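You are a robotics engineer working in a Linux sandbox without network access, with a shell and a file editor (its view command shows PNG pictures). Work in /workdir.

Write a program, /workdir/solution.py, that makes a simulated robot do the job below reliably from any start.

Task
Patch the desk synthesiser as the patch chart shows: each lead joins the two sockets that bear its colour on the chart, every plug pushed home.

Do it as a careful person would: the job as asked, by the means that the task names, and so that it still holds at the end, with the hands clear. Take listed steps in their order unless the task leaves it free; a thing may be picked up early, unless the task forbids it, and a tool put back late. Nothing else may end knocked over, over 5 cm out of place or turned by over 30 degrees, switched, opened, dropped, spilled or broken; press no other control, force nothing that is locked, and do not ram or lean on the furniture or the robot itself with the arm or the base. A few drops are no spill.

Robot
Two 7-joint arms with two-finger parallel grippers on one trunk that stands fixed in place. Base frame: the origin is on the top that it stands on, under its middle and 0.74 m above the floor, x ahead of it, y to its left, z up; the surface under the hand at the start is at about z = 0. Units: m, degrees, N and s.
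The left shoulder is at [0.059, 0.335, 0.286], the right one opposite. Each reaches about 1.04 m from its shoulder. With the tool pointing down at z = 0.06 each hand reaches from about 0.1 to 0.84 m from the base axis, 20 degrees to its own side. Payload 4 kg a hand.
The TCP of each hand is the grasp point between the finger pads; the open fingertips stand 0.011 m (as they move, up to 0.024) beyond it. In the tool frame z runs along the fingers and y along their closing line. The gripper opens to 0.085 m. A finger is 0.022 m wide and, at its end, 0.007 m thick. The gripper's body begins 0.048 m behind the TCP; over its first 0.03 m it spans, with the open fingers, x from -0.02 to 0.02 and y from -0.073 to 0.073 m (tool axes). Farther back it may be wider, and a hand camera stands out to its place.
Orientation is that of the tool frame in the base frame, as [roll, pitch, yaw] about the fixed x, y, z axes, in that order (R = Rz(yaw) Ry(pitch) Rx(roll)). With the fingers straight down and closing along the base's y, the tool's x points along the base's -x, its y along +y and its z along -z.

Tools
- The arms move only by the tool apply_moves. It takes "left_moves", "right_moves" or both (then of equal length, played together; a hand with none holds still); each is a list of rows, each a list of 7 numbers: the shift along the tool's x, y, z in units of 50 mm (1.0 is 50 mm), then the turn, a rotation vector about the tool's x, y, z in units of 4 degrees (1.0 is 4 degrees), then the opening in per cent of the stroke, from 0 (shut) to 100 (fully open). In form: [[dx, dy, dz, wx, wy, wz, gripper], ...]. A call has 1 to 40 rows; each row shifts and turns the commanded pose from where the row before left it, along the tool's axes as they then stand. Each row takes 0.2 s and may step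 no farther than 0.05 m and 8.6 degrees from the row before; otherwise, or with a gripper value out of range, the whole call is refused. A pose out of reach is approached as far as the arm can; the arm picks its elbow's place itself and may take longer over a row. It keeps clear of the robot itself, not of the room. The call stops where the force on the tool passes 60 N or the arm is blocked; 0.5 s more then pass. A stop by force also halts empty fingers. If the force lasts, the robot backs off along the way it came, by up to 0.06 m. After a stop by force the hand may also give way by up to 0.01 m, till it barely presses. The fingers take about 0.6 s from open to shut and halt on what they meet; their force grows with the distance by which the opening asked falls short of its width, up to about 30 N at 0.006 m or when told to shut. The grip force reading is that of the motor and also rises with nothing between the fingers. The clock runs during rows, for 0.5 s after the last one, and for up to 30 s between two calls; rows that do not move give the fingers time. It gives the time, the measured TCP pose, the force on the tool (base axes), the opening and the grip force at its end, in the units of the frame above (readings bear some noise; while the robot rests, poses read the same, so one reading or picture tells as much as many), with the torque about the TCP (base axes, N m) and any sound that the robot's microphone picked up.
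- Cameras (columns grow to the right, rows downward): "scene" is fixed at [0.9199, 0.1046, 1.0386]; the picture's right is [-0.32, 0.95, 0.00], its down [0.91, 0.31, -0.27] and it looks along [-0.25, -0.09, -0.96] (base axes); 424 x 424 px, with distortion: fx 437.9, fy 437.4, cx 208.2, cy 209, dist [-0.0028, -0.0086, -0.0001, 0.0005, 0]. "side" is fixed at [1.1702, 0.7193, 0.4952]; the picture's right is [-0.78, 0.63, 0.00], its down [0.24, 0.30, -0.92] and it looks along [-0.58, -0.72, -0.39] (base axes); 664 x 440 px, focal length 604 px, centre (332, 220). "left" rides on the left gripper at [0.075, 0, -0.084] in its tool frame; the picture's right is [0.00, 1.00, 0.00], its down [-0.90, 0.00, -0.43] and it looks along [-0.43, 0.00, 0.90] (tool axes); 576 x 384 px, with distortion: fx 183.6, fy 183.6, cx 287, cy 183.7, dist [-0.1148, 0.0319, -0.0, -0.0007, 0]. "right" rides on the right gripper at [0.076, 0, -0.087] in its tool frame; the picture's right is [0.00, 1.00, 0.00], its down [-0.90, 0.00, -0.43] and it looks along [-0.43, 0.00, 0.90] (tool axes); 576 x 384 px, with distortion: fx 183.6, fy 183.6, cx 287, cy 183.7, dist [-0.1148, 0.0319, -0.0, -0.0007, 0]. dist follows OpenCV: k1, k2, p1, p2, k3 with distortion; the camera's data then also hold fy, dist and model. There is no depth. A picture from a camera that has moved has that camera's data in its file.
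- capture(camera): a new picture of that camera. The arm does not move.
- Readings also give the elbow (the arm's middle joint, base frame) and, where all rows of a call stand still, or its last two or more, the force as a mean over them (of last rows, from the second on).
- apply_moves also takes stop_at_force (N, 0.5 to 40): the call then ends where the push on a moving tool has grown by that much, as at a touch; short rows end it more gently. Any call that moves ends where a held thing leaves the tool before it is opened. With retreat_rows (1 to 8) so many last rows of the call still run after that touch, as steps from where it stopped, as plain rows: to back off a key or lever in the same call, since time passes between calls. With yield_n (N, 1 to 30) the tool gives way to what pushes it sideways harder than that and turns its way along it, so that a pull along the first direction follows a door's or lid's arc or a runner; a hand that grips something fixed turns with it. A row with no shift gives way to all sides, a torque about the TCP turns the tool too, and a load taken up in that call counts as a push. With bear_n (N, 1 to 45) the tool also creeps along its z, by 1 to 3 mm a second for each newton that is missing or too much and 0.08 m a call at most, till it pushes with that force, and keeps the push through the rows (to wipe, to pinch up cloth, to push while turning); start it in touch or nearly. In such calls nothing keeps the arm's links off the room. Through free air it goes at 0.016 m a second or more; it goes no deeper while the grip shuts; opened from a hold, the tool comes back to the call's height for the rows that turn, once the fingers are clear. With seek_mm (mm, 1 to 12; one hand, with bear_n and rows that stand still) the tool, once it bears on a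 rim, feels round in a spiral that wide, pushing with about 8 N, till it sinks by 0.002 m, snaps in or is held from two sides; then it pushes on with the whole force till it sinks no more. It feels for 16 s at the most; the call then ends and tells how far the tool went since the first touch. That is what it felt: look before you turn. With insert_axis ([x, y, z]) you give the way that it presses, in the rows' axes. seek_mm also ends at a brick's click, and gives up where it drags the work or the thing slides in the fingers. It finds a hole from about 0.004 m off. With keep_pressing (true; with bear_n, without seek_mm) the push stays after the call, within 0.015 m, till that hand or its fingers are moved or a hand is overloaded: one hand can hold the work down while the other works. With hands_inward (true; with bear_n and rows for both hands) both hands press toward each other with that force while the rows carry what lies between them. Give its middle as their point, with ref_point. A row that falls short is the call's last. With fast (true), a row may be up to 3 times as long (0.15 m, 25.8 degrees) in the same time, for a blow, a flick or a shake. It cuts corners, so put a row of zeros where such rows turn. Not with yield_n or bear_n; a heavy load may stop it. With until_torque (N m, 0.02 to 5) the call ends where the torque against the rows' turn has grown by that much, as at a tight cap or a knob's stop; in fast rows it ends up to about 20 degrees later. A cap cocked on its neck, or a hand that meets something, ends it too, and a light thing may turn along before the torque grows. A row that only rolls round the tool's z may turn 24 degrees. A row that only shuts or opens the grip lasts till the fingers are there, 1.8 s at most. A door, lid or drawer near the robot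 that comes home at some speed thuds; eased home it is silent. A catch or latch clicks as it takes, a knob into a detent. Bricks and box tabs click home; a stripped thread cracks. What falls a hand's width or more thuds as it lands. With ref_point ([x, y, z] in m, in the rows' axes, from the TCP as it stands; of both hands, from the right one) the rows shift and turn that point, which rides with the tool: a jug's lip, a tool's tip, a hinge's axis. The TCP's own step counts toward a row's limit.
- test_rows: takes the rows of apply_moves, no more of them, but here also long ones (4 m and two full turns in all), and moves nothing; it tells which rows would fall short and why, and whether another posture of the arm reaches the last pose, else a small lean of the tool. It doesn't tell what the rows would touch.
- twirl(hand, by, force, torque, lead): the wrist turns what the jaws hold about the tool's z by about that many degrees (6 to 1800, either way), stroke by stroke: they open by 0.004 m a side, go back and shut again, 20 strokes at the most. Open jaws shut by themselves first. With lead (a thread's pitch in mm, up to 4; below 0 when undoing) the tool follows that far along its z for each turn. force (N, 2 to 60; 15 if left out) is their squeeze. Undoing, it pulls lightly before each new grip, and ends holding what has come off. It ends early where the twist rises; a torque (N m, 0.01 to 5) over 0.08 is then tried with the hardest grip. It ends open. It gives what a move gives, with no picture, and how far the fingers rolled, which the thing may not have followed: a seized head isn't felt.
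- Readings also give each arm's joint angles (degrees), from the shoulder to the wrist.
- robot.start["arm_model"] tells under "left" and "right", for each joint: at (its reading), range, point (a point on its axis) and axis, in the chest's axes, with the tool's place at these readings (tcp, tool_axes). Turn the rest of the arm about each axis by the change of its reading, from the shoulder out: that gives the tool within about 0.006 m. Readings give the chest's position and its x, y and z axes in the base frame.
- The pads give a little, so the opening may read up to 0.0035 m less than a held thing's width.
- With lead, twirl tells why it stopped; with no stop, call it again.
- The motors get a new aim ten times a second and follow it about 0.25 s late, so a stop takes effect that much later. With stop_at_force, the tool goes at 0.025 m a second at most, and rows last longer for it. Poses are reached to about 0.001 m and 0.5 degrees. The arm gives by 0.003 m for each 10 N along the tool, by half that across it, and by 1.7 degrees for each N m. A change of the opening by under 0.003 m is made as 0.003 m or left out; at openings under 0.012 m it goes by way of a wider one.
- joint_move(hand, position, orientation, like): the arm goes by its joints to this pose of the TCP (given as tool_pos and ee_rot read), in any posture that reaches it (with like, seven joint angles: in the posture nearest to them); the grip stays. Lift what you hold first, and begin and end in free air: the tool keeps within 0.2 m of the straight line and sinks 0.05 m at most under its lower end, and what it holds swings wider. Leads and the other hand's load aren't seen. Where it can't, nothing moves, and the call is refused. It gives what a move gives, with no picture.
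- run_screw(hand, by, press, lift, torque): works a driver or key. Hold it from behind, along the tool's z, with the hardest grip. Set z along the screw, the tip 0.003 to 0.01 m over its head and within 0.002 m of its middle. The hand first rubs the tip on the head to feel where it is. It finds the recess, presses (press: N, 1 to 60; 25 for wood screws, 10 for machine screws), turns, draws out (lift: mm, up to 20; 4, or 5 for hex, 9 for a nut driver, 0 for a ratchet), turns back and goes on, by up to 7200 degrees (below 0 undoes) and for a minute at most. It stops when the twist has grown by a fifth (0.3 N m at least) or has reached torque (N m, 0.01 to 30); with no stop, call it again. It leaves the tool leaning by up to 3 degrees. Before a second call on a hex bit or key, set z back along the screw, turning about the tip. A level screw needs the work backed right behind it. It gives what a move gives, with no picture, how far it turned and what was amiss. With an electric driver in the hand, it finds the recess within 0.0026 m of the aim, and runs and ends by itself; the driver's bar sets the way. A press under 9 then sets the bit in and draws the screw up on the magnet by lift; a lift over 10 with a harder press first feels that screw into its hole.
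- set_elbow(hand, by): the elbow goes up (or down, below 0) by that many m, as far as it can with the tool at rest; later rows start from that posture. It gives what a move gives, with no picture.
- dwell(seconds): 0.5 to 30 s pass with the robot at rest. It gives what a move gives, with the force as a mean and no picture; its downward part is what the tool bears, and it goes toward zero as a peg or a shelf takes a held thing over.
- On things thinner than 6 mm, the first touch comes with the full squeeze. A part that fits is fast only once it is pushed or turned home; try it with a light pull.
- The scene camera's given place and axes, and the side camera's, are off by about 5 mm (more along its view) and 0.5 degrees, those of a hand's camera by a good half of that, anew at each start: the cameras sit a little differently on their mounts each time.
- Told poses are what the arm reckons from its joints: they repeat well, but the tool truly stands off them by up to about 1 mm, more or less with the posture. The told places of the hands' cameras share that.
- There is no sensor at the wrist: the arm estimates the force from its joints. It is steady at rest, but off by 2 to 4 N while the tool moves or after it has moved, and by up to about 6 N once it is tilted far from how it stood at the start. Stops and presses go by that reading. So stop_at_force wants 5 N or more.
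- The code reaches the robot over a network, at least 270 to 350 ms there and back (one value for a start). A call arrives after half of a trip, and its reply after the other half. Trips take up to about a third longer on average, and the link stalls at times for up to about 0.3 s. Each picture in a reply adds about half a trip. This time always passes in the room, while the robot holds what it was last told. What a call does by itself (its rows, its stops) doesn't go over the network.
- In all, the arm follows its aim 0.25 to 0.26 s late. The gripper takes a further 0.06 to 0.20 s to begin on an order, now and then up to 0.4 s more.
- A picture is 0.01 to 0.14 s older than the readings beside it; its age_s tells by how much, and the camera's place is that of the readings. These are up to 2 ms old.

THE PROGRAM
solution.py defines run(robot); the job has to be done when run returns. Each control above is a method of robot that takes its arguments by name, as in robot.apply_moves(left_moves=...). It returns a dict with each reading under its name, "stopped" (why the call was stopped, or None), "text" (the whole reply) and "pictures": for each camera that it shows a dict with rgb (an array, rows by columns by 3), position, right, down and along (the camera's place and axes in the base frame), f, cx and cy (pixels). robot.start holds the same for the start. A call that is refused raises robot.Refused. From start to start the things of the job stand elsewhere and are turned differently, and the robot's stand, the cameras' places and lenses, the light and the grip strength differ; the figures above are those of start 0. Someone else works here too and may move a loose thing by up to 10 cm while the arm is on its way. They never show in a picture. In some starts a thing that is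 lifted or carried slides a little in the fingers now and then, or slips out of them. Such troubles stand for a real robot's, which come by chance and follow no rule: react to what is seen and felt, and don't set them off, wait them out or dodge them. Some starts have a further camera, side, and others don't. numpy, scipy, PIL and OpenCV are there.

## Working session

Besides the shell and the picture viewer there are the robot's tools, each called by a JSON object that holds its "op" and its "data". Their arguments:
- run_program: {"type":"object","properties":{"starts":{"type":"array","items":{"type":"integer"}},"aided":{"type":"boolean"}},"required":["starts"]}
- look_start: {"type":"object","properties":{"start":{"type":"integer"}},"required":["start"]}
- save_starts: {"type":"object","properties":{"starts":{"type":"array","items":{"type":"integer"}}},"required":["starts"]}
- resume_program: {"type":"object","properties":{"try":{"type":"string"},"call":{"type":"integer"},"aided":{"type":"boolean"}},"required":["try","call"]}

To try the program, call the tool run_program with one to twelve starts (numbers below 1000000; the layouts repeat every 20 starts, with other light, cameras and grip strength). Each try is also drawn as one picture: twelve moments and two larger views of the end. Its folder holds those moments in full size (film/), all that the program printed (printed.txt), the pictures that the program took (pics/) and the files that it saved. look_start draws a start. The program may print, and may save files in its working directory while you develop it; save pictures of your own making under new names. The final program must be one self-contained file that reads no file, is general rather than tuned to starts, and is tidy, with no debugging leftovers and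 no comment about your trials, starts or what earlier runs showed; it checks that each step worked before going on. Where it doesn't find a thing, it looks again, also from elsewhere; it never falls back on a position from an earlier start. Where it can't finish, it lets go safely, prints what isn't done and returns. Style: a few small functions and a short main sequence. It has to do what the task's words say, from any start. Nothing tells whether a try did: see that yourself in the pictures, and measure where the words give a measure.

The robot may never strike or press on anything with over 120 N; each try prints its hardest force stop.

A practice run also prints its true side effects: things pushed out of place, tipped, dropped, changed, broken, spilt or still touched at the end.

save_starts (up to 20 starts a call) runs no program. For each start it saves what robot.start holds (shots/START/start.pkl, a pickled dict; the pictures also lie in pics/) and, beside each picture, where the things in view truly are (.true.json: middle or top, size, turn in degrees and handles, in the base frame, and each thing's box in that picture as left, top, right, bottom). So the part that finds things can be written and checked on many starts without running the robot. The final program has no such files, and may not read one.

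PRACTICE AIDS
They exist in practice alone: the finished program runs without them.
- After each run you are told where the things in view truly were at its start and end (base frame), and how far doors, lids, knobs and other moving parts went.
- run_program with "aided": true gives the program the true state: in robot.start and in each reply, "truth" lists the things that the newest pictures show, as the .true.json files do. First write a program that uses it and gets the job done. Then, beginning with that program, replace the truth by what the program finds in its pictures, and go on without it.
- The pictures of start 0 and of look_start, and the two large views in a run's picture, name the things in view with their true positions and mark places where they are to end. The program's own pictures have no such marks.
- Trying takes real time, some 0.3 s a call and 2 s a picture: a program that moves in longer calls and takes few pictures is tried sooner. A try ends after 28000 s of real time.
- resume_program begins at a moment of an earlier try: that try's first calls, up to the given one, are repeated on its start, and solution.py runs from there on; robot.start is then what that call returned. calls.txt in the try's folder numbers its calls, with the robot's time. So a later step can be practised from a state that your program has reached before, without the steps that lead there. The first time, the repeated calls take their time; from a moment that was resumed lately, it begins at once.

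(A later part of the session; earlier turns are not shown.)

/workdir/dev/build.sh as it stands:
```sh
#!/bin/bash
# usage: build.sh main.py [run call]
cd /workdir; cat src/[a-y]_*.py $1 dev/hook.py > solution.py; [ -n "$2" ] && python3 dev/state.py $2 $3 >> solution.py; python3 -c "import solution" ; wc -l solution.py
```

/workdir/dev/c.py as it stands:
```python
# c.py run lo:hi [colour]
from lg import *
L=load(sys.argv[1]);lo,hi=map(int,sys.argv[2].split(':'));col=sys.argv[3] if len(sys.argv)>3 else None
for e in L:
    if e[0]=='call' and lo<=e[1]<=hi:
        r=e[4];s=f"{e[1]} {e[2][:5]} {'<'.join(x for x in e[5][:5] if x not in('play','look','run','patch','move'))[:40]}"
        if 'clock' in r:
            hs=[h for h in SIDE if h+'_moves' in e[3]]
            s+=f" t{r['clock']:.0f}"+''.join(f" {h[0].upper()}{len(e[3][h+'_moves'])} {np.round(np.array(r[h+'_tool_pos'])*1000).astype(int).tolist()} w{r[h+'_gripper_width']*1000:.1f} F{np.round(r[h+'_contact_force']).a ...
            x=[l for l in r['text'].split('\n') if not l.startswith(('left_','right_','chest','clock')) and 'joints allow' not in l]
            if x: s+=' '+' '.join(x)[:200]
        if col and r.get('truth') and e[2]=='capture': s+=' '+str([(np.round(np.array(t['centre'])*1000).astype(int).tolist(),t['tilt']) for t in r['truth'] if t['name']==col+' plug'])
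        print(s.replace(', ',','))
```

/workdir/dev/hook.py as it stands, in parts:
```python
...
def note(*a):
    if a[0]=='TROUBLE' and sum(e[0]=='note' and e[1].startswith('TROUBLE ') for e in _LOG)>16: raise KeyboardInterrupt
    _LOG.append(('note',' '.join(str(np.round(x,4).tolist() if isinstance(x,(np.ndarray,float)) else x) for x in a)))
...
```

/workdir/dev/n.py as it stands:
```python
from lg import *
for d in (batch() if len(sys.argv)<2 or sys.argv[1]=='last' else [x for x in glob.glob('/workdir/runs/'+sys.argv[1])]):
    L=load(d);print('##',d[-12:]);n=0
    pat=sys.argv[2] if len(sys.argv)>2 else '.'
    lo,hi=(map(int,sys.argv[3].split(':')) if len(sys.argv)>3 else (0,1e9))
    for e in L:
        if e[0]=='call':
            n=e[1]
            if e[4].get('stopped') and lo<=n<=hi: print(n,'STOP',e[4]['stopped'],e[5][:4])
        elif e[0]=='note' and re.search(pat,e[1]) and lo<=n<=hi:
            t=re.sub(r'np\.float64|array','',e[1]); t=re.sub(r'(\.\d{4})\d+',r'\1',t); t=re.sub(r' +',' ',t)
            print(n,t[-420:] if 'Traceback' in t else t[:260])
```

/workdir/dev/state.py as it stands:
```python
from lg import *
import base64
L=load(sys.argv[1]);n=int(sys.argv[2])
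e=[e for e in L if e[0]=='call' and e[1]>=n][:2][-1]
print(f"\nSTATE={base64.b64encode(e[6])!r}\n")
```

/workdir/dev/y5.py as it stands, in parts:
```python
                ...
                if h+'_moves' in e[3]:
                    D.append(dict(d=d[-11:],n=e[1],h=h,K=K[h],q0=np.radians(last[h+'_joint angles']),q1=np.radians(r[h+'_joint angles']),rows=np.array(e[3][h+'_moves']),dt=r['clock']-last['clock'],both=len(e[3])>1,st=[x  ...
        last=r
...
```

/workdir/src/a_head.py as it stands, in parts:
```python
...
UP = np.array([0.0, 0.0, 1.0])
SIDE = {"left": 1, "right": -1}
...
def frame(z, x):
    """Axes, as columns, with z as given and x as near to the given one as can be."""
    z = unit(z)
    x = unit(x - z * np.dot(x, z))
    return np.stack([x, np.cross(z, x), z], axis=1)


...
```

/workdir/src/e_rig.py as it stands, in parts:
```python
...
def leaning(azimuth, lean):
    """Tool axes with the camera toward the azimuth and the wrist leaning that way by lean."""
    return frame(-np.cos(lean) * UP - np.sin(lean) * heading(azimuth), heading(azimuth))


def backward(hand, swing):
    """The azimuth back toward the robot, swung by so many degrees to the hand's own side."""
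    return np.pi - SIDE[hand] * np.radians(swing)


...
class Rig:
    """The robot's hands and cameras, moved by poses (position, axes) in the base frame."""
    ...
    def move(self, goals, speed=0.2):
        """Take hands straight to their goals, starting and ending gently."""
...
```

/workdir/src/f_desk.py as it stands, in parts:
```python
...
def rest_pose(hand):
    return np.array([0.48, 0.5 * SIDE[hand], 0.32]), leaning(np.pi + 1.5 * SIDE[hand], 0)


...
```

View /workdir/runs/028_start41/film.png

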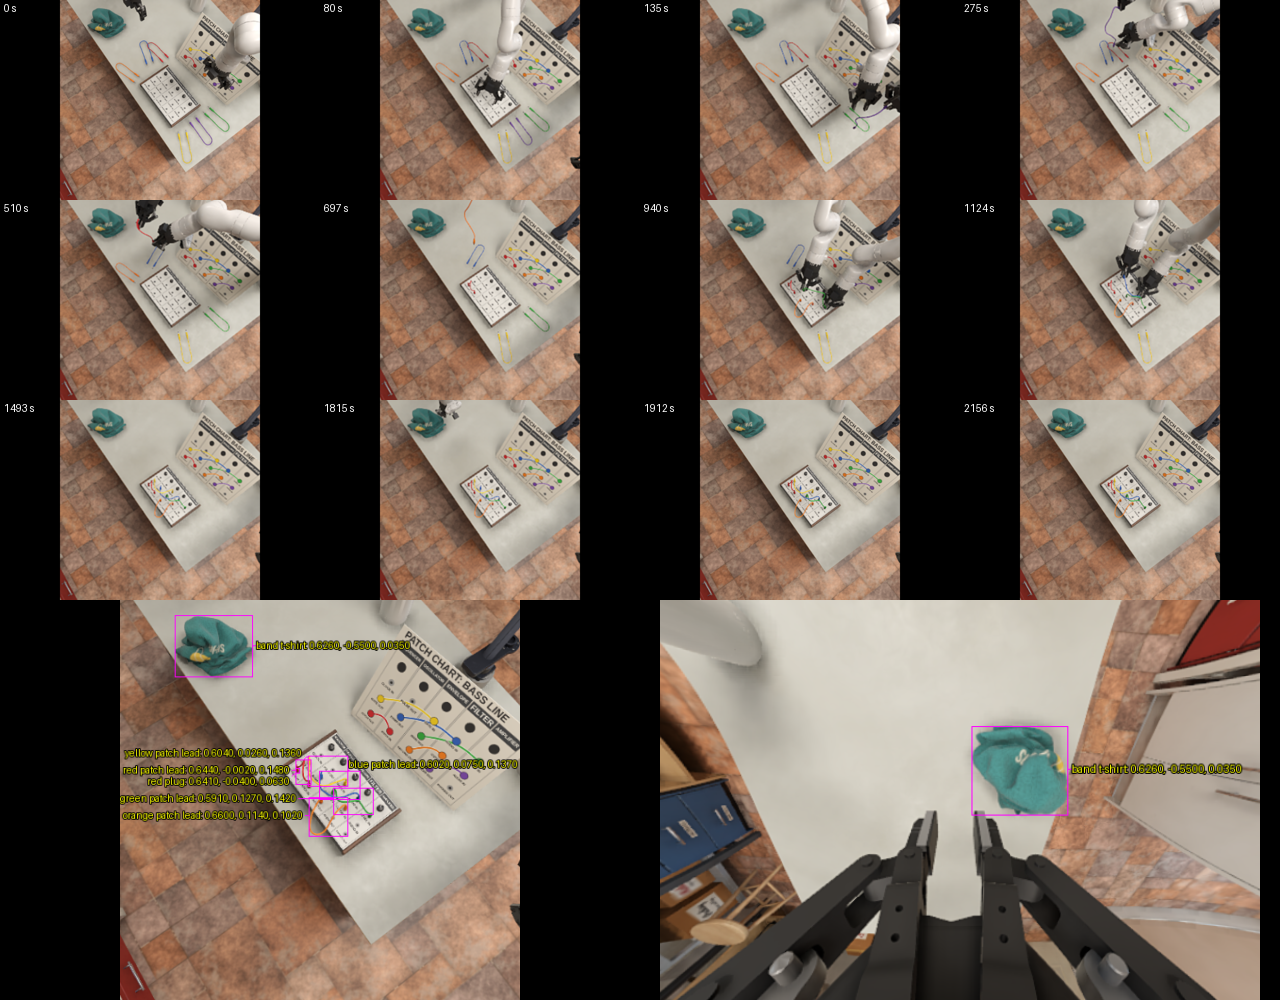

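```bash
cd /workdir; python3 dev/p.py "028_start41:[87,88,138,139,142,143,214,215,218,219]" 2 1.3; cat dev/p.py | head -30
```

```text
# p.py run "calls" cols scale [crop]
from lg import *
ims=[]
for spec in sys.argv[1].split(';'):
    d,sel=spec.split(':');C=caps(load(d));sel=eval(sel)
    for c in C:
        if c['n'] in sel:
            im=pic(c['e'])[1]['rgb'][...,::-1].copy()
            if c['cam']=='side': im=im[56:,88:]
            if len(sys.argv)>4: y0,y1,x0,x1=eval(sys.argv[4]);im=im[y0:y1,x0:x1].copy()
            cv2.putText(im,f"{c['n']}{c['cam'][0]}",(2,12),0,0.45,(255,0,255));ims.append(im)
cv2.imwrite('view/a.png',mont(ims,int(sys.argv[2]),float(sys.argv[3])))
```

View /workdir/view/a.png

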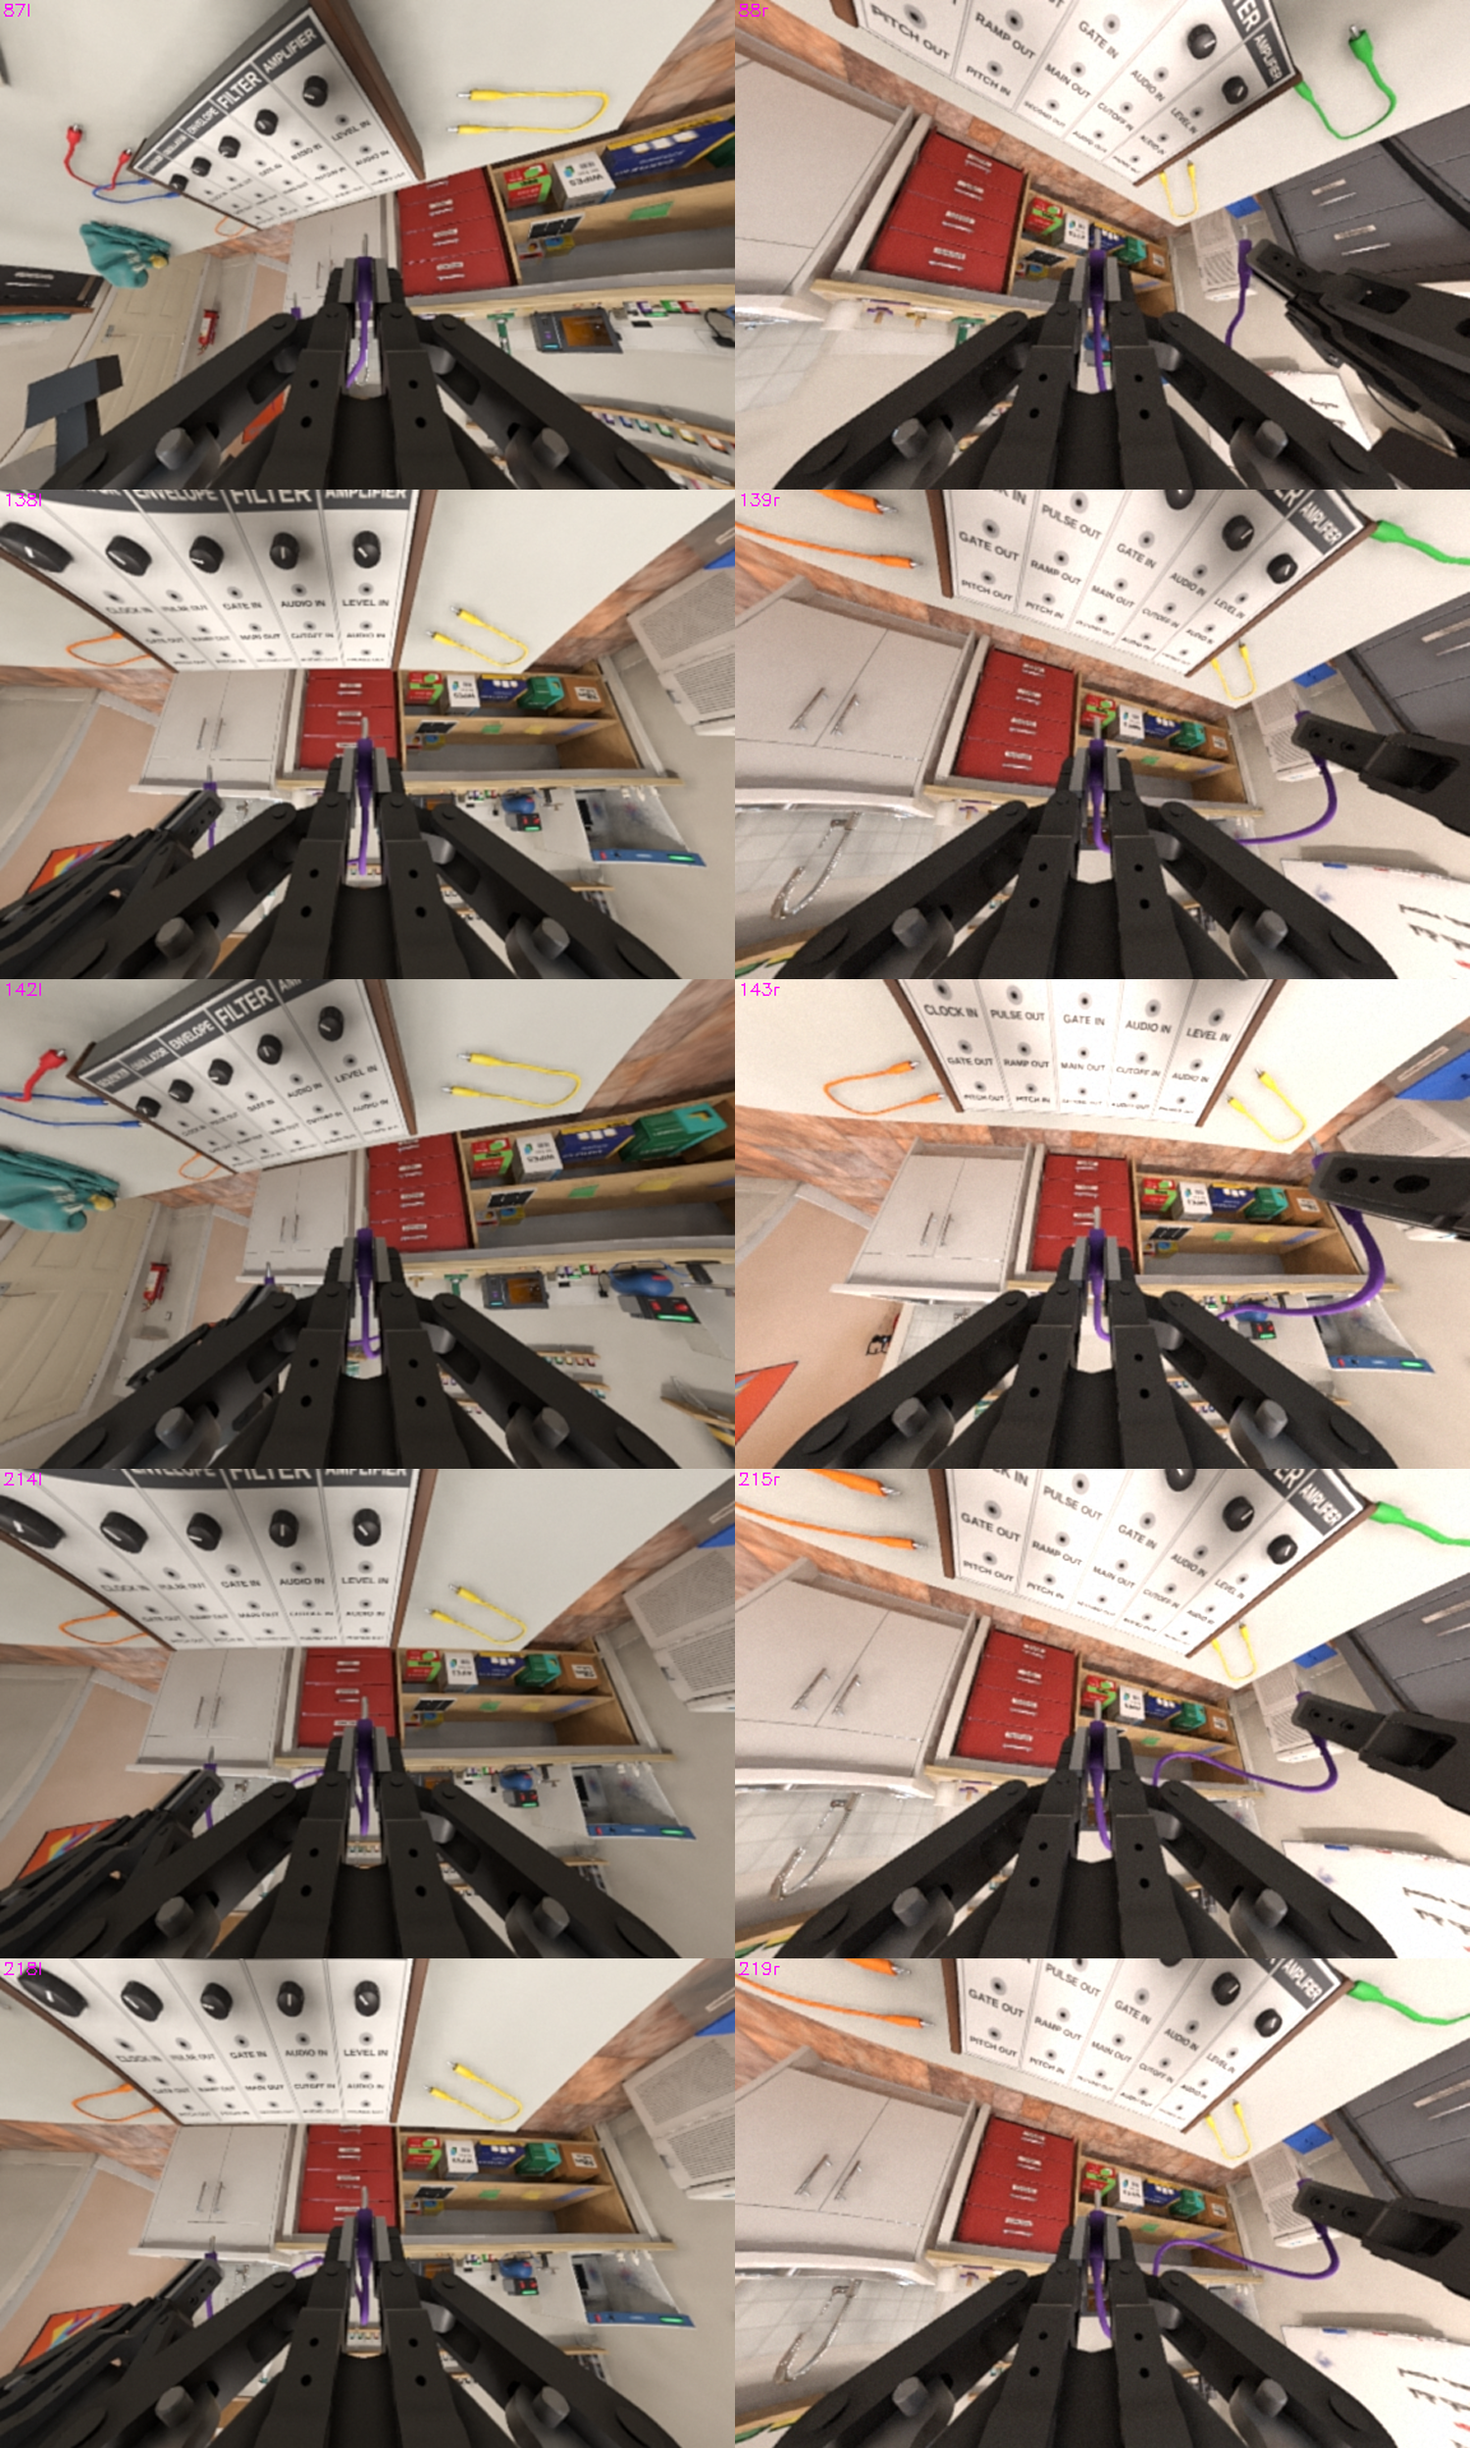

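```bash
cd /workdir; python3 dev/n.py 028_start55 'TROUBLE|=====|spot|best|dangling' | cut -c1-200 | head -90
```

```text
## /028_start55
49 ===== purple 81.1
54 best 1.0 2
64 spot left 1.1983 (8, 4)
71 dangling 0.9281 [-0.003, 0.012, -0.012]
79 spot right 1.88 (3, 1)
91 dangling 0.9571 [-0.009, 0.012, -0.006]
157 ===== red 265.1
163 best 2.4 2
176 TROUBLE patch a hand did not get where it was sent 307.2
177 spot left 1.6159 (9, 4)
185 dangling 0.9347 [0.009, -0.012, 0.0]
193 spot right 1.88 (3, 1)
205 dangling 0.6156 [0.021, 0.048, 0.03]
208 TROUBLE patch no way for the hands is clear 364.8
209 spot right 1.9081 (11, 1)
216 dangling 0.7008 [0.087, 0.03, -0.024]
219 TROUBLE patch no way for the hands is clear 395.5
220 spot right 1.9569 (7, 3)
230 dangling 0.6114 [-0.027, -0.003, -0.048]
238 TROUBLE patch the dangling plug was missed 439.1
239 spot right 2.1721 (7, 0)
249 dangling 0.6295 [-0.027, 0.021, -0.024]
267 TROUBLE patch the plug sits badly in the right hand 500.6
267 spot left 1.2774 (9, 3)
272 TROUBLE patch a hand did not get where it was sent 514.4
272 spot left 1.2774 (9, 3)
277 TROUBLE set_aside a hand did not get where it was sent 521.6
277 spot left 1.5027 (9, 0)
282 TROUBLE set_aside a hand did not get where it was sent 529.1
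282 ===== orange 529.1
282 spot left 1.2774 (9, 3)
287 TROUBLE patch a hand did not get where it was sent 536.6
287 spot left 1.5027 (9, 0)
292 TROUBLE patch a hand did not get where it was sent 543.7
292 spot left 1.5971 (8, 2)
298 TROUBLE patch a hand did not get where it was sent 552.1
298 spot left 1.659 (0, 3)
304 TROUBLE patch a hand did not get where it was sent 559.6
304 spot left 1.8139 (9, 1)
309 TROUBLE patch a hand did not get where it was sent 566.7
309 spot left 1.8593 (1, 2)
321 dangling 0.5782 [-0.087, 0.054, 0.024]
333 TROUBLE patch the dangling plug was missed 600.1
334 spot left 1.2774 (9, 3)
347 ===== green 656.9
354 best 0.0191 2
364 spot left 1.2877 (9, 3)
371 dangling 0.9074 [-0.006, 0.021, -0.006]
440 ===== blue 826.8
448 best 2.4 2
461 TROUBLE patch a hand did not get where it was sent 872.4
462 spot left 1.6071 (9, 4)
471 dangling 0.9388 [0.009, -0.015, 0.003]
479 spot right 1.88 (3, 1)
491 dangling 0.3777 [0.03, 0.072, 0.045]
493 TROUBLE patch the dangling plug can't be seen 930.1
494 spot right 1.9081 (11, 1)
501 dangling 0.669 [-0.024, 0.015, -0.024]
501 TROUBLE patch no way for the hands is clear 952.1
502 spot right 1.9569 (7, 3)
509 dangling 0.6916 [-0.024, 0.012, -0.033]
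517 desk, colour)
 ~~~~~~~^^^^^^^^^^^^^^^^^^^^^^^^^^^^^
 File "solution.py", line 1404, in persist
 note("TROUBLE", step.__name__, trouble, rig.last["clock"]) # DEV
 ~~~~^^^^^^^^^^^^^^^^^^^^^^^^^^^^^^^^^^^^^^^^^^^^^^^^^^^^^^
 File "solution.py", line 1470, in note
 if a[0]=='TROUBLE' and sum(e[0]=='note' and e[1].startswith('TROUBLE ') for e in _LOG)>16: raise KeyboardInterrupt
 ^^^^^^^^^^^^^^^^^^^^^^^
KeyboardInterrupt
```

```bash
cd /workdir; python3 dev/n.py 028_start46 'TROUBLE|=====|spot|best|follow' | cut -c1-200 | head -60
```

```text
## /028_start46
48 ===== purple 79.0
53 best 0.0355 2
63 spot left 1.3381 (4, 3)
140 ===== red 230.2
147 best 0.2277 2
157 spot right 0.8226 (0, 1)
234 ===== orange 399.5
241 best 0.6893 2
251 spot right 0.8218 (0, 1)
301 TROUBLE patch no way for the hands is clear 482.0
339 STOP stopped in row 20 (left hand): the force on the tool changed by as much as was asked; the commanded pose now lies on the row's line, as far along as the tool got ['lift', 'lift_clear', 'let_g
339 TROUBLE snag left [0.2, -0.5, -4.9] [0.4767, 0.1106, 0.2372]
372 ===== green 606.4
380 best 0.0856 2
390 spot left 1.3433 (9, 1)
470 ===== blue 777.8
477 best 6.9785 2
485 TROUBLE patch the plug was not gripped 806.7
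497 best 8.0312 2
505 TROUBLE patch the plug was not gripped 845.4
518 best 8.9106 2
526 TROUBLE patch the plug was not gripped 888.0
538 best 8.9385 2
541 TROUBLE patch a hand did not get where it was sent 923.4
545 STOP stopped in row 5 (left hand): the force on the tool changed by as much as was asked; the commanded pose now lies on the row's line, as far along as the tool got ['lift', 'lift_clear', 'let_go
545 TROUBLE snag left [-2.4, -15.3, 3.0] [0.4565, -0.172, 0.1451]
547 STOP stopped in row 3 (left hand): the force on the tool changed by as much as was asked; the commanded pose now lies on the row's line, as far along as the tool got ['lift', 'lift_clear', 'let_go
547 TROUBLE snag left [-1.3, -7.9, 1.5] [0.4496, -0.2309, 0.135]
548 TROUBLE patch a hand did not get where it was sent 936.0
551 TROUBLE patch a hand did not get where it was sent 939.6
554 TROUBLE set_aside a hand did not get where it was sent 943.3
557 STOP stopped in row 4 (left hand): the arm was blocked; the commanded pose is now the measured one ['play', 'move', 'let_go', 'back_off']
557 TROUBLE set_aside a move was stopped: stopped in row 4 (left hand): the arm was blocked; the commanded pose is now the measured one 947.3
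557 ===== yellow 947.3
564 best 0.0 2
573 STOP stopped in row 6 (left hand): the held thing left the tool; the commanded pose is now the measured one ['play', 'move', 'pinch', 'pick_up']
573 TROUBLE patch the plug slipped in the left hand 975.4
585 best 0.6 2
595 spot left 1.3437 (9, 1)
616 follow 0 2 [-0.0233, -0.0611, 0.0, 0.2574]
620 follow 0 3 [0.0832, -0.0557, 0.0, -0.0698]
623 follow 0 1 [-0.0978, -0.0599, -0.0, 0.384]
636 TROUBLE patch the plug no longer stands in its socket 1088.0
641 TROUBLE patch no way for the hands is clear 1099.5
643 TROUBLE patch no way for the hands is clear 1103.1
645 TROUBLE patch no way for the hands is clear 1106.9
647 desk, colour)
 ~~~~~~~^^^^^^^^^^^^^^^^^^^^^^^^^^^^^
 File "solution.py", line 1404, in persist
 note("TROUBLE", step.__name__, trouble, rig.last["clock"]) # DEV
 ~~~~^^^^^^^^^^^^^^^^^^^^^^^^^^^^^^^^^^^^^^^^^^^^^^^^^^^^^^
 File "solution.py", line 1470, in note
 if a[0]=='TROUBLE' and sum(e[0]=='note' and e[1].startswith('TROUBLE ') for e in _LOG)>16: raise KeyboardInterrupt
 ^^^^^^^^^^^^^^^^^^^^^^^
KeyboardInterrupt
```

```bash
cd /workdir; python3 dev/c.py 028_start55 163:210 none q | grep -v captu | grep -v test_ | cut -c1-230; python3 dev/c.py 028_start55 268:284 none q | grep -v captu | grep -v test_ | cut -c1-230;  python3 dev/c.py 028_start46 294:306 none q | cut -c1-230
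```

```text
164 apply travel<park<pinch t279 R4 [267,-196,270] w26.0 F[-1,0,-2] q[9,-6,-21,119,-2,66,103]
165 apply travel<park<pinch t282 R12 [480,-501,318] w26.0 F[1,0,-1] q[-18,20,7,80,-2,81,118]
166 apply travel<pinch<pick_up t288 L24 [202,-145,101] w25.2 F[0,-1,-1] q[49,46,-42,92,35,56,58]
167 apply travel<pinch<pick_up t290 L4 [199,-143,60] w25.2 F[1,0,-2] q[50,49,-39,94,38,51,55]
169 apply pinch<pick_up<take_both t292 L4 [199,-143,32] w25.2 F[0,0,0] q[51,52,-38,95,40,47,55]
170 apply pinch<pick_up<take_both t294 L4 [199,-144,24] w25.2 F[1,0,0] q[52,52,-37,96,41,46,54]
171 dwell wait<pinch<pick_up<take_both t295
172 apply grip<close_on_plug<pinch<pick_up t296 L1 [199,-144,25] w9.6 F[1,0,0] q[52,52,-37,96,41,46,54]
173 apply pinch<pick_up<take_both t298 L4 [198,-144,65] w9.6 F[2,0,-2] q[50,48,-40,94,38,51,56]
174 apply pinch<pick_up<take_both t301 L13 [199,-144,305] w9.6 F[0,0,-2] q[47,33,-49,72,25,85,68]
175 apply travel<carry<pinch t304 L9 [199,-144,460] w9.6 F[0,0,-1] q[57,33,-47,39,26,114,74]
176 apply travel<carry<pinch t307 L16 [315,-143,459] w9.6 F[-1,0,0] q[60,38,-5,24,3,118,94] left hand out of reach,approached as far as the arm can: row 7 (row 7: joint 6 at its end (1 is at the shoulder); short by 0.005 m and 1.0
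177 apply grip<back_off<persist t308 R1 [480,-500,319] w26.0 F[1,0,-1] q[-17,20,7,80,-2,81,118]
178 apply travel<carry<let_dangle t314 L22 [621,140,460] w9.6 F[0,1,-1] q[23,32,-3,37,12,97,142]
179 apply travel<carry<let_dangle t315 L4 [622,139,447] w9.6 F[1,1,0] q[23,32,-3,39,13,96,143]
180 apply travel<let_dangle<hand_over t323 R32 [620,22,270] w42.8 F[0,1,0] q[-7,44,-63,82,46,43,170]
181 apply travel<let_dangle<hand_over t324 R4 [619,22,250] w42.8 F[0,0,-1] q[-7,45,-61,84,47,40,168]
182 apply find_dangling<hand_over<take_both t326 R4 [619,22,250] w42.8 F[0,0,-1] q[-6,45,-61,84,47,41,168]
184 apply find_dangling<hand_over<take_both t328 R5 [517,70,239] w42.8 F[1,0,-1] q[3,35,-54,99,51,31,148]
187 apply take_dangling<hand_over<take_both t332 R4 [540,75,178] w42.8 F[2,1,-3] q[19,35,-29,109,114,13,86]
190 apply take_dangling<hand_over<take_both t335 R5 [557,100,178] w42.8 F[2,0,-2] q[11,42,-41,108,130,21,76]
191 apply grip<close_on_plug<take_dangling<hand_ov t336 R1 [557,100,178] w9.6 F[2,0,-2] q[11,42,-42,108,130,21,76]
193 apply take_up<side_by_side<hand_over t341 L14 [561,188,270] w9.6 F[2,0,2] q[-38,22,-60,112,25,22,176] R14 [561,58,270] w9.6 F[2,0,-1] q[15,30,-38,94,51,34,130]
195 apply take_up<side_by_side<let_dangle t343 L4 [561,188,270] w9.6 F[2,0,2] q[-40,24,-64,112,33,22,169] R4 [561,58,270] w9.2 F[1,1,0] q[16,30,-38,94,52,34,129]
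197 apply take_up<side_by_side<let_dangle t346 L11 [478,9,269] w9.6 F[2,2,2] q[5,18,-46,112,54,28,122] R11 [475,-120,270] w9.2 F[2,0,-2] q[-32,10,-64,122,28,18,158]
198 apply let_dangle<hand_over<take_both t350 L13 [426,-55,271] w9.6 F[2,1,4] q[-1,20,-58,115,52,20,138] R13 [359,-77,470] w9.2 F[0,-1,-2] q[-4,18,-69,67,21,102,139]
199 apply grip<let_dangle<hand_over<take_both t351 L1 [426,-55,270] w42.8 F[2,0,2] q[-1,20,-57,115,52,19,138]
200 apply let_dangle<hand_over<take_both t353 L4 [389,-11,309] w42.8 F[2,0,1] q[-30,14,-85,118,37,23,151]
201 dwell wait<let_dangle<hand_over<take_both t356
202 apply find_dangling<hand_over<take_both t358 L5 [485,47,329] w42.8 F[1,-1,2] q[-33,32,-89,103,44,44,162]
204 apply find_dangling<hand_over<take_both t361 L5 [381,-2,320] w42.8 F[2,0,2] q[-30,20,-93,113,40,39,148]
207 apply take_dangling<hand_over<take_both t365 L7 [410,14,286] w42.8 F[2,-1,1] q[15,11,-52,124,78,42,98]
209 apply grip<back_off<persist t367 L1 [410,14,286] w42.8 F[2,-1,1] q[15,11,-52,124,78,42,98]
210 apply travel<park<let_dangle t374 L33 [480,500,320] w42.8 F[-1,0,-1] q[-23,20,-1,80,0,80,116]
269 apply take_up<side_by_side<let_dangle t508 L21 [461,-69,270] w9.6 F[2,0,2] q[23,26,-39,93,38,48,133] R21 [462,-197,269] w9.2 F[0,0,-3] q[114,-17,89,119,22,37,174]
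271 apply take_up<side_by_side<let_dangle t512 L15 [562,189,270] w9.6 F[0,0,2] q[-43,27,-70,112,42,25,161] R15 [563,58,271] w9.2 F[0,1,-2] q[175,-47,101,96,81,58,115]
272 apply let_dangle<hand_over<take_both t514 L12 [516,148,346] w9.6 F[2,2,-1] q[-24,25,-69,86,30,69,144] R12 [562,92,225] w9.2 F[1,1,-1] q[175,-59,96,98,93,57,120] right hand out of reach,approached as far as the arm can: row 7 (
274 apply take_up<side_by_side<let_dangle t518 L8 [539,185,270] w9.6 F[1,0,2] q[-46,25,-74,115,44,24,157] R8 [540,55,271] w9.2 F[2,2,-2] q[174,-50,93,99,86,65,110]
276 apply take_up<side_by_side<let_dangle t519 L4 [561,188,270] w9.6 F[0,1,2] q[-44,28,-72,112,45,26,158] R4 [561,59,270] w9.2 F[0,1,-1] q[175,-52,94,96,86,65,114]
277 apply let_dangle<set_aside<persist t522 L12 [516,147,346] w9.6 F[1,1,0] q[-24,25,-68,86,30,69,145] R12 [562,94,225] w9.2 F[2,0,2] q[175,-63,90,98,96,63,120] right hand out of reach,approached as far as the arm can: row 7 (row 
279 apply take_up<side_by_side<let_dangle t525 L8 [538,186,270] w9.6 F[2,0,2] q[-47,25,-74,115,43,25,158] R8 [538,55,270] w9.2 F[1,1,0] q[174,-55,88,100,90,71,110]
281 apply take_up<side_by_side<let_dangle t527 L4 [561,188,270] w9.6 F[2,1,1] q[-44,28,-71,112,45,26,158] R4 [561,58,270] w9.2 F[1,1,0] q[175,-56,89,96,90,70,113]
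282 apply let_dangle<set_aside<persist t529 L8 [511,160,348] w9.6 F[3,1,0] q[-36,22,-77,94,31,60,155] R8 [562,90,231] w9.2 F[1,1,0] q[175,-58,95,97,91,59,119] right hand out of reach,approached as far as the arm can: row 5 (row 5:
284 apply take_up<side_by_side<let_dangle t532 L5 [536,190,270] w9.6 F[2,-1,3] q[-48,25,-75,116,43,25,158] R5 [536,60,270] w9.2 F[0,1,0] q[175,-50,93,100,87,65,109]
294 test_ reaches<easiest<come_over<take_aim<plug_
295 test_ reaches<easiest<come_over<take_aim<plug_
296 test_ reaches<easiest<come_over<take_aim<plug_
297 test_ reaches<easiest<come_over<take_aim<plug_
298 test_ reaches<easiest<come_over<take_aim<plug_
299 test_ reaches<easiest<come_over<take_aim<plug_
300 test_ reaches<easiest<come_over<take_aim<plug_
301 test_ reaches<easiest<come_over<take_aim<plug_
302 test_ reaches<easiest<take_up<side_by_side
303 apply take_up<side_by_side t498 L14 [507,155,270] w9.2 F[-1,-1,0] q[59,6,48,122,137,-22,52] R14 [507,25,270] w9.7 F[2,1,-1] q[-6,45,-85,104,83,61,107]
304 test_ reaches<easiest<take_up<inspect
305 apply take_up<inspect t500 L4 [550,148,232] w9.2 F[0,-1,-2] q[48,17,40,119,116,-22,70] R4 [489,32,206] w9.7 F[1,2,-1] q[0,49,-76,120,110,63,75]
306 captu measure_hold<inspect<persist
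```

View /workdir/runs/028_start55/film.png

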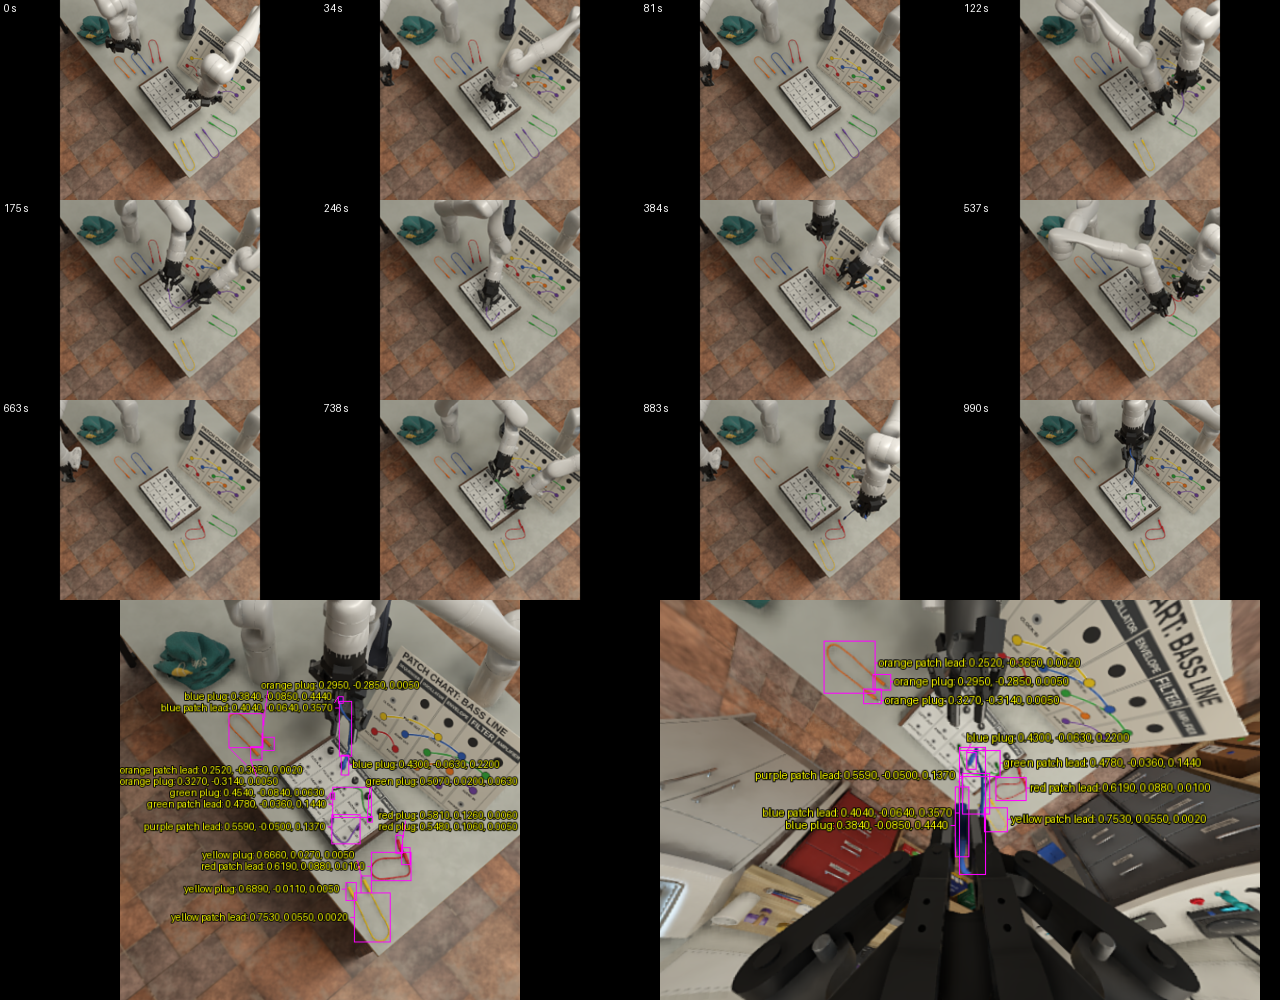

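```bash
cd /workdir; cp -r src src_v5; cat dev/y6.py | head -70; cat dev/kin.py | head -60
```

```text
from lg import *
from kin import *
D=pickle.load(open('dev/moves.pkl','rb'))
def swivel(K,q,h):
    p,R,P,A=K.fk(q);sh,el,wr=P[1],P[3],P[5];top,_,line=frame(wr-sh,UP).T
    return np.degrees(np.arctan2(SIDE[h]*(el-sh)@np.cross(top,line),(el-sh)@top))
def sim(m,W=np.ones(7),null=None,sub=2):
    K=m['K'];q=m['q0'].copy();p,R,_,_=K.fk(q)
    for row in m['rows']:
        p1=p+R@row[:3]*0.05;rv=np.radians(row[3:6]*4)
        for s in range(1,sub+1):
            pt,Rt=p+(p1-p)*s/sub,R@turn(rv*s/sub)
            for it in range(2):
                p0,R0,P,A=K.fk(q);E=Rt@R0.T
                e=np.r_[pt-p0,0.3*0.5*np.array([E[2,1]-E[1,2],E[0,2]-E[2,0],E[1,0]-E[0,1]])]
                J=np.vstack([np.cross(A,p0-P).T,0.3*A.T]);JW=J*W
                Pi=JW.T@np.linalg.inv(JW@J.T+1e-5*np.eye(6));d=Pi@e
                if null is not None and it==0: d+=(np.eye(7)-Pi@J)@null(q,m)
                q+=d
        p,R=p1,R@turn(rv)
    return q
if __name__=='__main__':
    rng=np.random.default_rng(0);big=[m for m in D if len(m['rows'])>=4];S=[big[i] for i in rng.choice(len(big),500,replace=False)]
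    out=[]
    for m in S:
        q=sim(m);out.append((swivel(m['K'],m['q0'],m['h']),swivel(m['K'],q,m['h']),swivel(m['K'],m['q1'],m['h']),len(m['rows'])))
    out=np.array(out);err=out[:,2]-out[:,1];print('err pct',np.percentile(err,[1,5,25,50,75,95,99]).round(1),'change pct',np.percentile(out[:,2]-out[:,0],[1,5,25,50,75,95,99]).round(1))
    for k in np.argsort(-np.abs(err))[:26:1]:
        m=S[k];print(m['d'],m['n'],m['h'][0],m['st'],out[k].round().astype(int).tolist(),np.degrees(m['q0']).round().astype(int).tolist(),np.degrees(m['q1']).round().astype(int).tolist())
import numpy as np
from scipy.spatial.transform import Rotation as Rot
def rotv(a,t):
    K=np.array([[0,-a[2],a[1]],[a[2],0,-a[0]],[-a[1],a[0],0]]); return np.eye(3)+np.sin(t)*K+(1-np.cos(t))*K@K
class Kin:
    def __init__(s,start,h):
        m=start['arm_model'][h]; c=np.array(start['chest position'])
        s.q0=np.radians(m['at']); s.lim=np.radians(m['range']); s.P=np.array(m['point'])+c
        s.A=np.array(m['axis']); s.A/=np.linalg.norm(s.A,axis=1)[:,None]; s.tcp=np.array(m['tcp'])+c; s.R=Rot.from_matrix(np.array(m['tool_axes']).T).as_matrix()
    def fk(s,q):
        R=np.eye(3);t=np.zeros(3);P=[];A=[]
        for i in range(7):
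            P.append(R@s.P[i]+t);A.append(R@s.A[i])
            Q=rotv(s.A[i],q[i]-s.q0[i]); t=t+R@(s.P[i]-Q@s.P[i]); R=R@Q
        return R@s.tcp+t,R@s.R,np.array(P),np.array(A)
    def ik(s,p,R,q,q3=None):
        q=np.array(q,float)
        if q3 is not None:q[2]=q3
        for it in range(80):
            p0,R0,P,A=s.fk(q)
            e=np.r_[p-p0,0.3*Rot.from_matrix(R@R0.T).as_rotvec()]
            if np.linalg.norm(e)<2e-4:return q,True
            J=np.vstack([np.cross(A,p0-P).T,0.3*A.T])
            if q3 is not None:J[:,2]=0
            d=J.T@np.linalg.solve(J@J.T+1e-3*np.eye(6),e); q+=d*min(1,0.4/np.abs(d).max())
        return q,False
```

```bash
cd /workdir; cat > dev/m10.py <<'EOF'
def swv(rig,hand):
    position,axes=rig.pose(hand); sh=rig.shoulder[hand]
    top,_,line=frame(position-0.31*axes[:,2]-sh,UP).T; el=np.array(rig.last[hand+'_elbow'])-sh
    a,b=el@top,SIDE[hand]*el@np.cross(top,line)
    return np.degrees(np.arctan2(b,a)),np.hypot(a,b),top[2]
def run(robot):
    rig=Rig(robot)
    def show(t,hand): note(t,hand,rig.last['clock'],np.array(swv(rig,hand)),rig.pose(hand)[0],rig.last[hand+'_elbow'],rig.last[hand+'_joint angles'],rig.last['text'][:160].replace('\n','|'))
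    def se(hand,by):
        try: rig.last=robot.set_elbow(hand=hand,by=by); show(f'by {by}',hand)
        except robot.Refused as e: note('refused',by,e)
    rig.move({hand: (rig.pose(hand)[0] * [1, 1, 0] + 0.35 * UP, rig.pose(hand)[1]) for hand in SIDE})
    rig.move({hand: rest_pose(hand) for hand in SIDE})
    for hand in SIDE:
        show('rest',hand)
        for by in (-0.03,-0.1,0.05,0.3,0.05,-0.02,-0.1): se(hand,by)
    hand='left'
    for like in ([30,25,30,82,-12,78,105],):
        pose=(np.array([0.5,0.15,0.3]),leaning(backward(hand,30),0.65))
        rig.move({hand:pose});show('moved',hand)
        for by in (0.3,-0.05,-0.1,0.3): se(hand,by)
        ang=Rotation.from_matrix(pose[1]).as_euler('xyz',degrees=True).tolist()
        rig.last=robot.joint_move(hand=hand,position=pose[0].tolist(),orientation=ang,like=[59,6,48,122,137,-22,52]);show('jm',hand)
        for by in (0.3,-0.05,0.02,-0.15,0.4,-0.1): se(hand,by)
EOF
dev/build.sh dev/m10.py
```

```text
1509 solution.py
```

{"op": "run_program", "data": {"starts": [0]}}

```text
start 0: the program ran to its end; ended at 78 s after 28 calls; force stops 0; side effects: none; picture: runs/029_start0/film.png
truly, at the start (base frame, m): red patch lead middle [0.371, -0.239, 0.002]; red plug middle [0.427, -0.167, 0.005], turned 165.0 degrees; red plug middle [0.386, -0.149, 0.005], turned 158.0 degrees; yellow patch lead middle [0.6, 0.36, 0.002]; yellow plug middle [0.668, 0.299, 0.005], turned -137.0 degrees; yellow plug middle [0.632, 0.274, 0.005], turned -142.0 degrees; blue patch lead middle [0.531, -0.249, 0.002]; blue plug middle [0.543, -0.158, 0.005], turned 1.0 degrees; blue plug middle [0.499, -0.164, 0.005], turned -170.0 degrees; green patch lead middle [0.473, 0.385, 0.002]; green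 plug middle [0.462, 0.295, 0.005], turned 162.0 degrees; green plug middle [0.42, 0.311, 0.005], turned -126.0 degrees; orange patch lead middle [0.681, -0.242, 0.002]; orange plug middle [0.694, -0.151, 0.005], turned -171.0 degrees; orange plug middle [0.651, -0.156, 0.005], turned -173.0 degrees; purple patch lead middle [0.537, 0.352, 0.002]
truly, at the end (base frame, m): red patch lead middle [0.371, -0.239, 0.002]; red plug middle [0.427, -0.167, 0.005], turned 165.0 degrees; red plug middle [0.386, -0.149, 0.005], turned 158.0 degrees; yellow patch lead middle [0.6, 0.36, 0.002]; yellow plug middle [0.668, 0.299, 0.005], turned -137.0 degrees; yellow plug middle [0.632, 0.274, 0.005], turned -142.0 degrees; blue patch lead middle [0.531, -0.249, 0.002]; blue plug middle [0.543, -0.158, 0.005], turned 1.0 degrees; blue plug middle [0.499, -0.164, 0.005], turned -170.0 degrees; green patch lead middle [0.473, 0.385, 0.002]; green plug middle [0.462, 0.295, 0.005], turned 162.0 degrees; green plug middle [0.42, 0.311, 0.005], turned -126.0 degrees; orange patch lead middle [0.681, -0.242, 0.002]; orange plug middle [0.694, -0.151, 0.005], turned -171.0 degrees; orange plug middle [0.651, -0.156, 0.005], turned -173.0 degrees; purple patch lead middle [0.537, 0.352, 0.002]
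```

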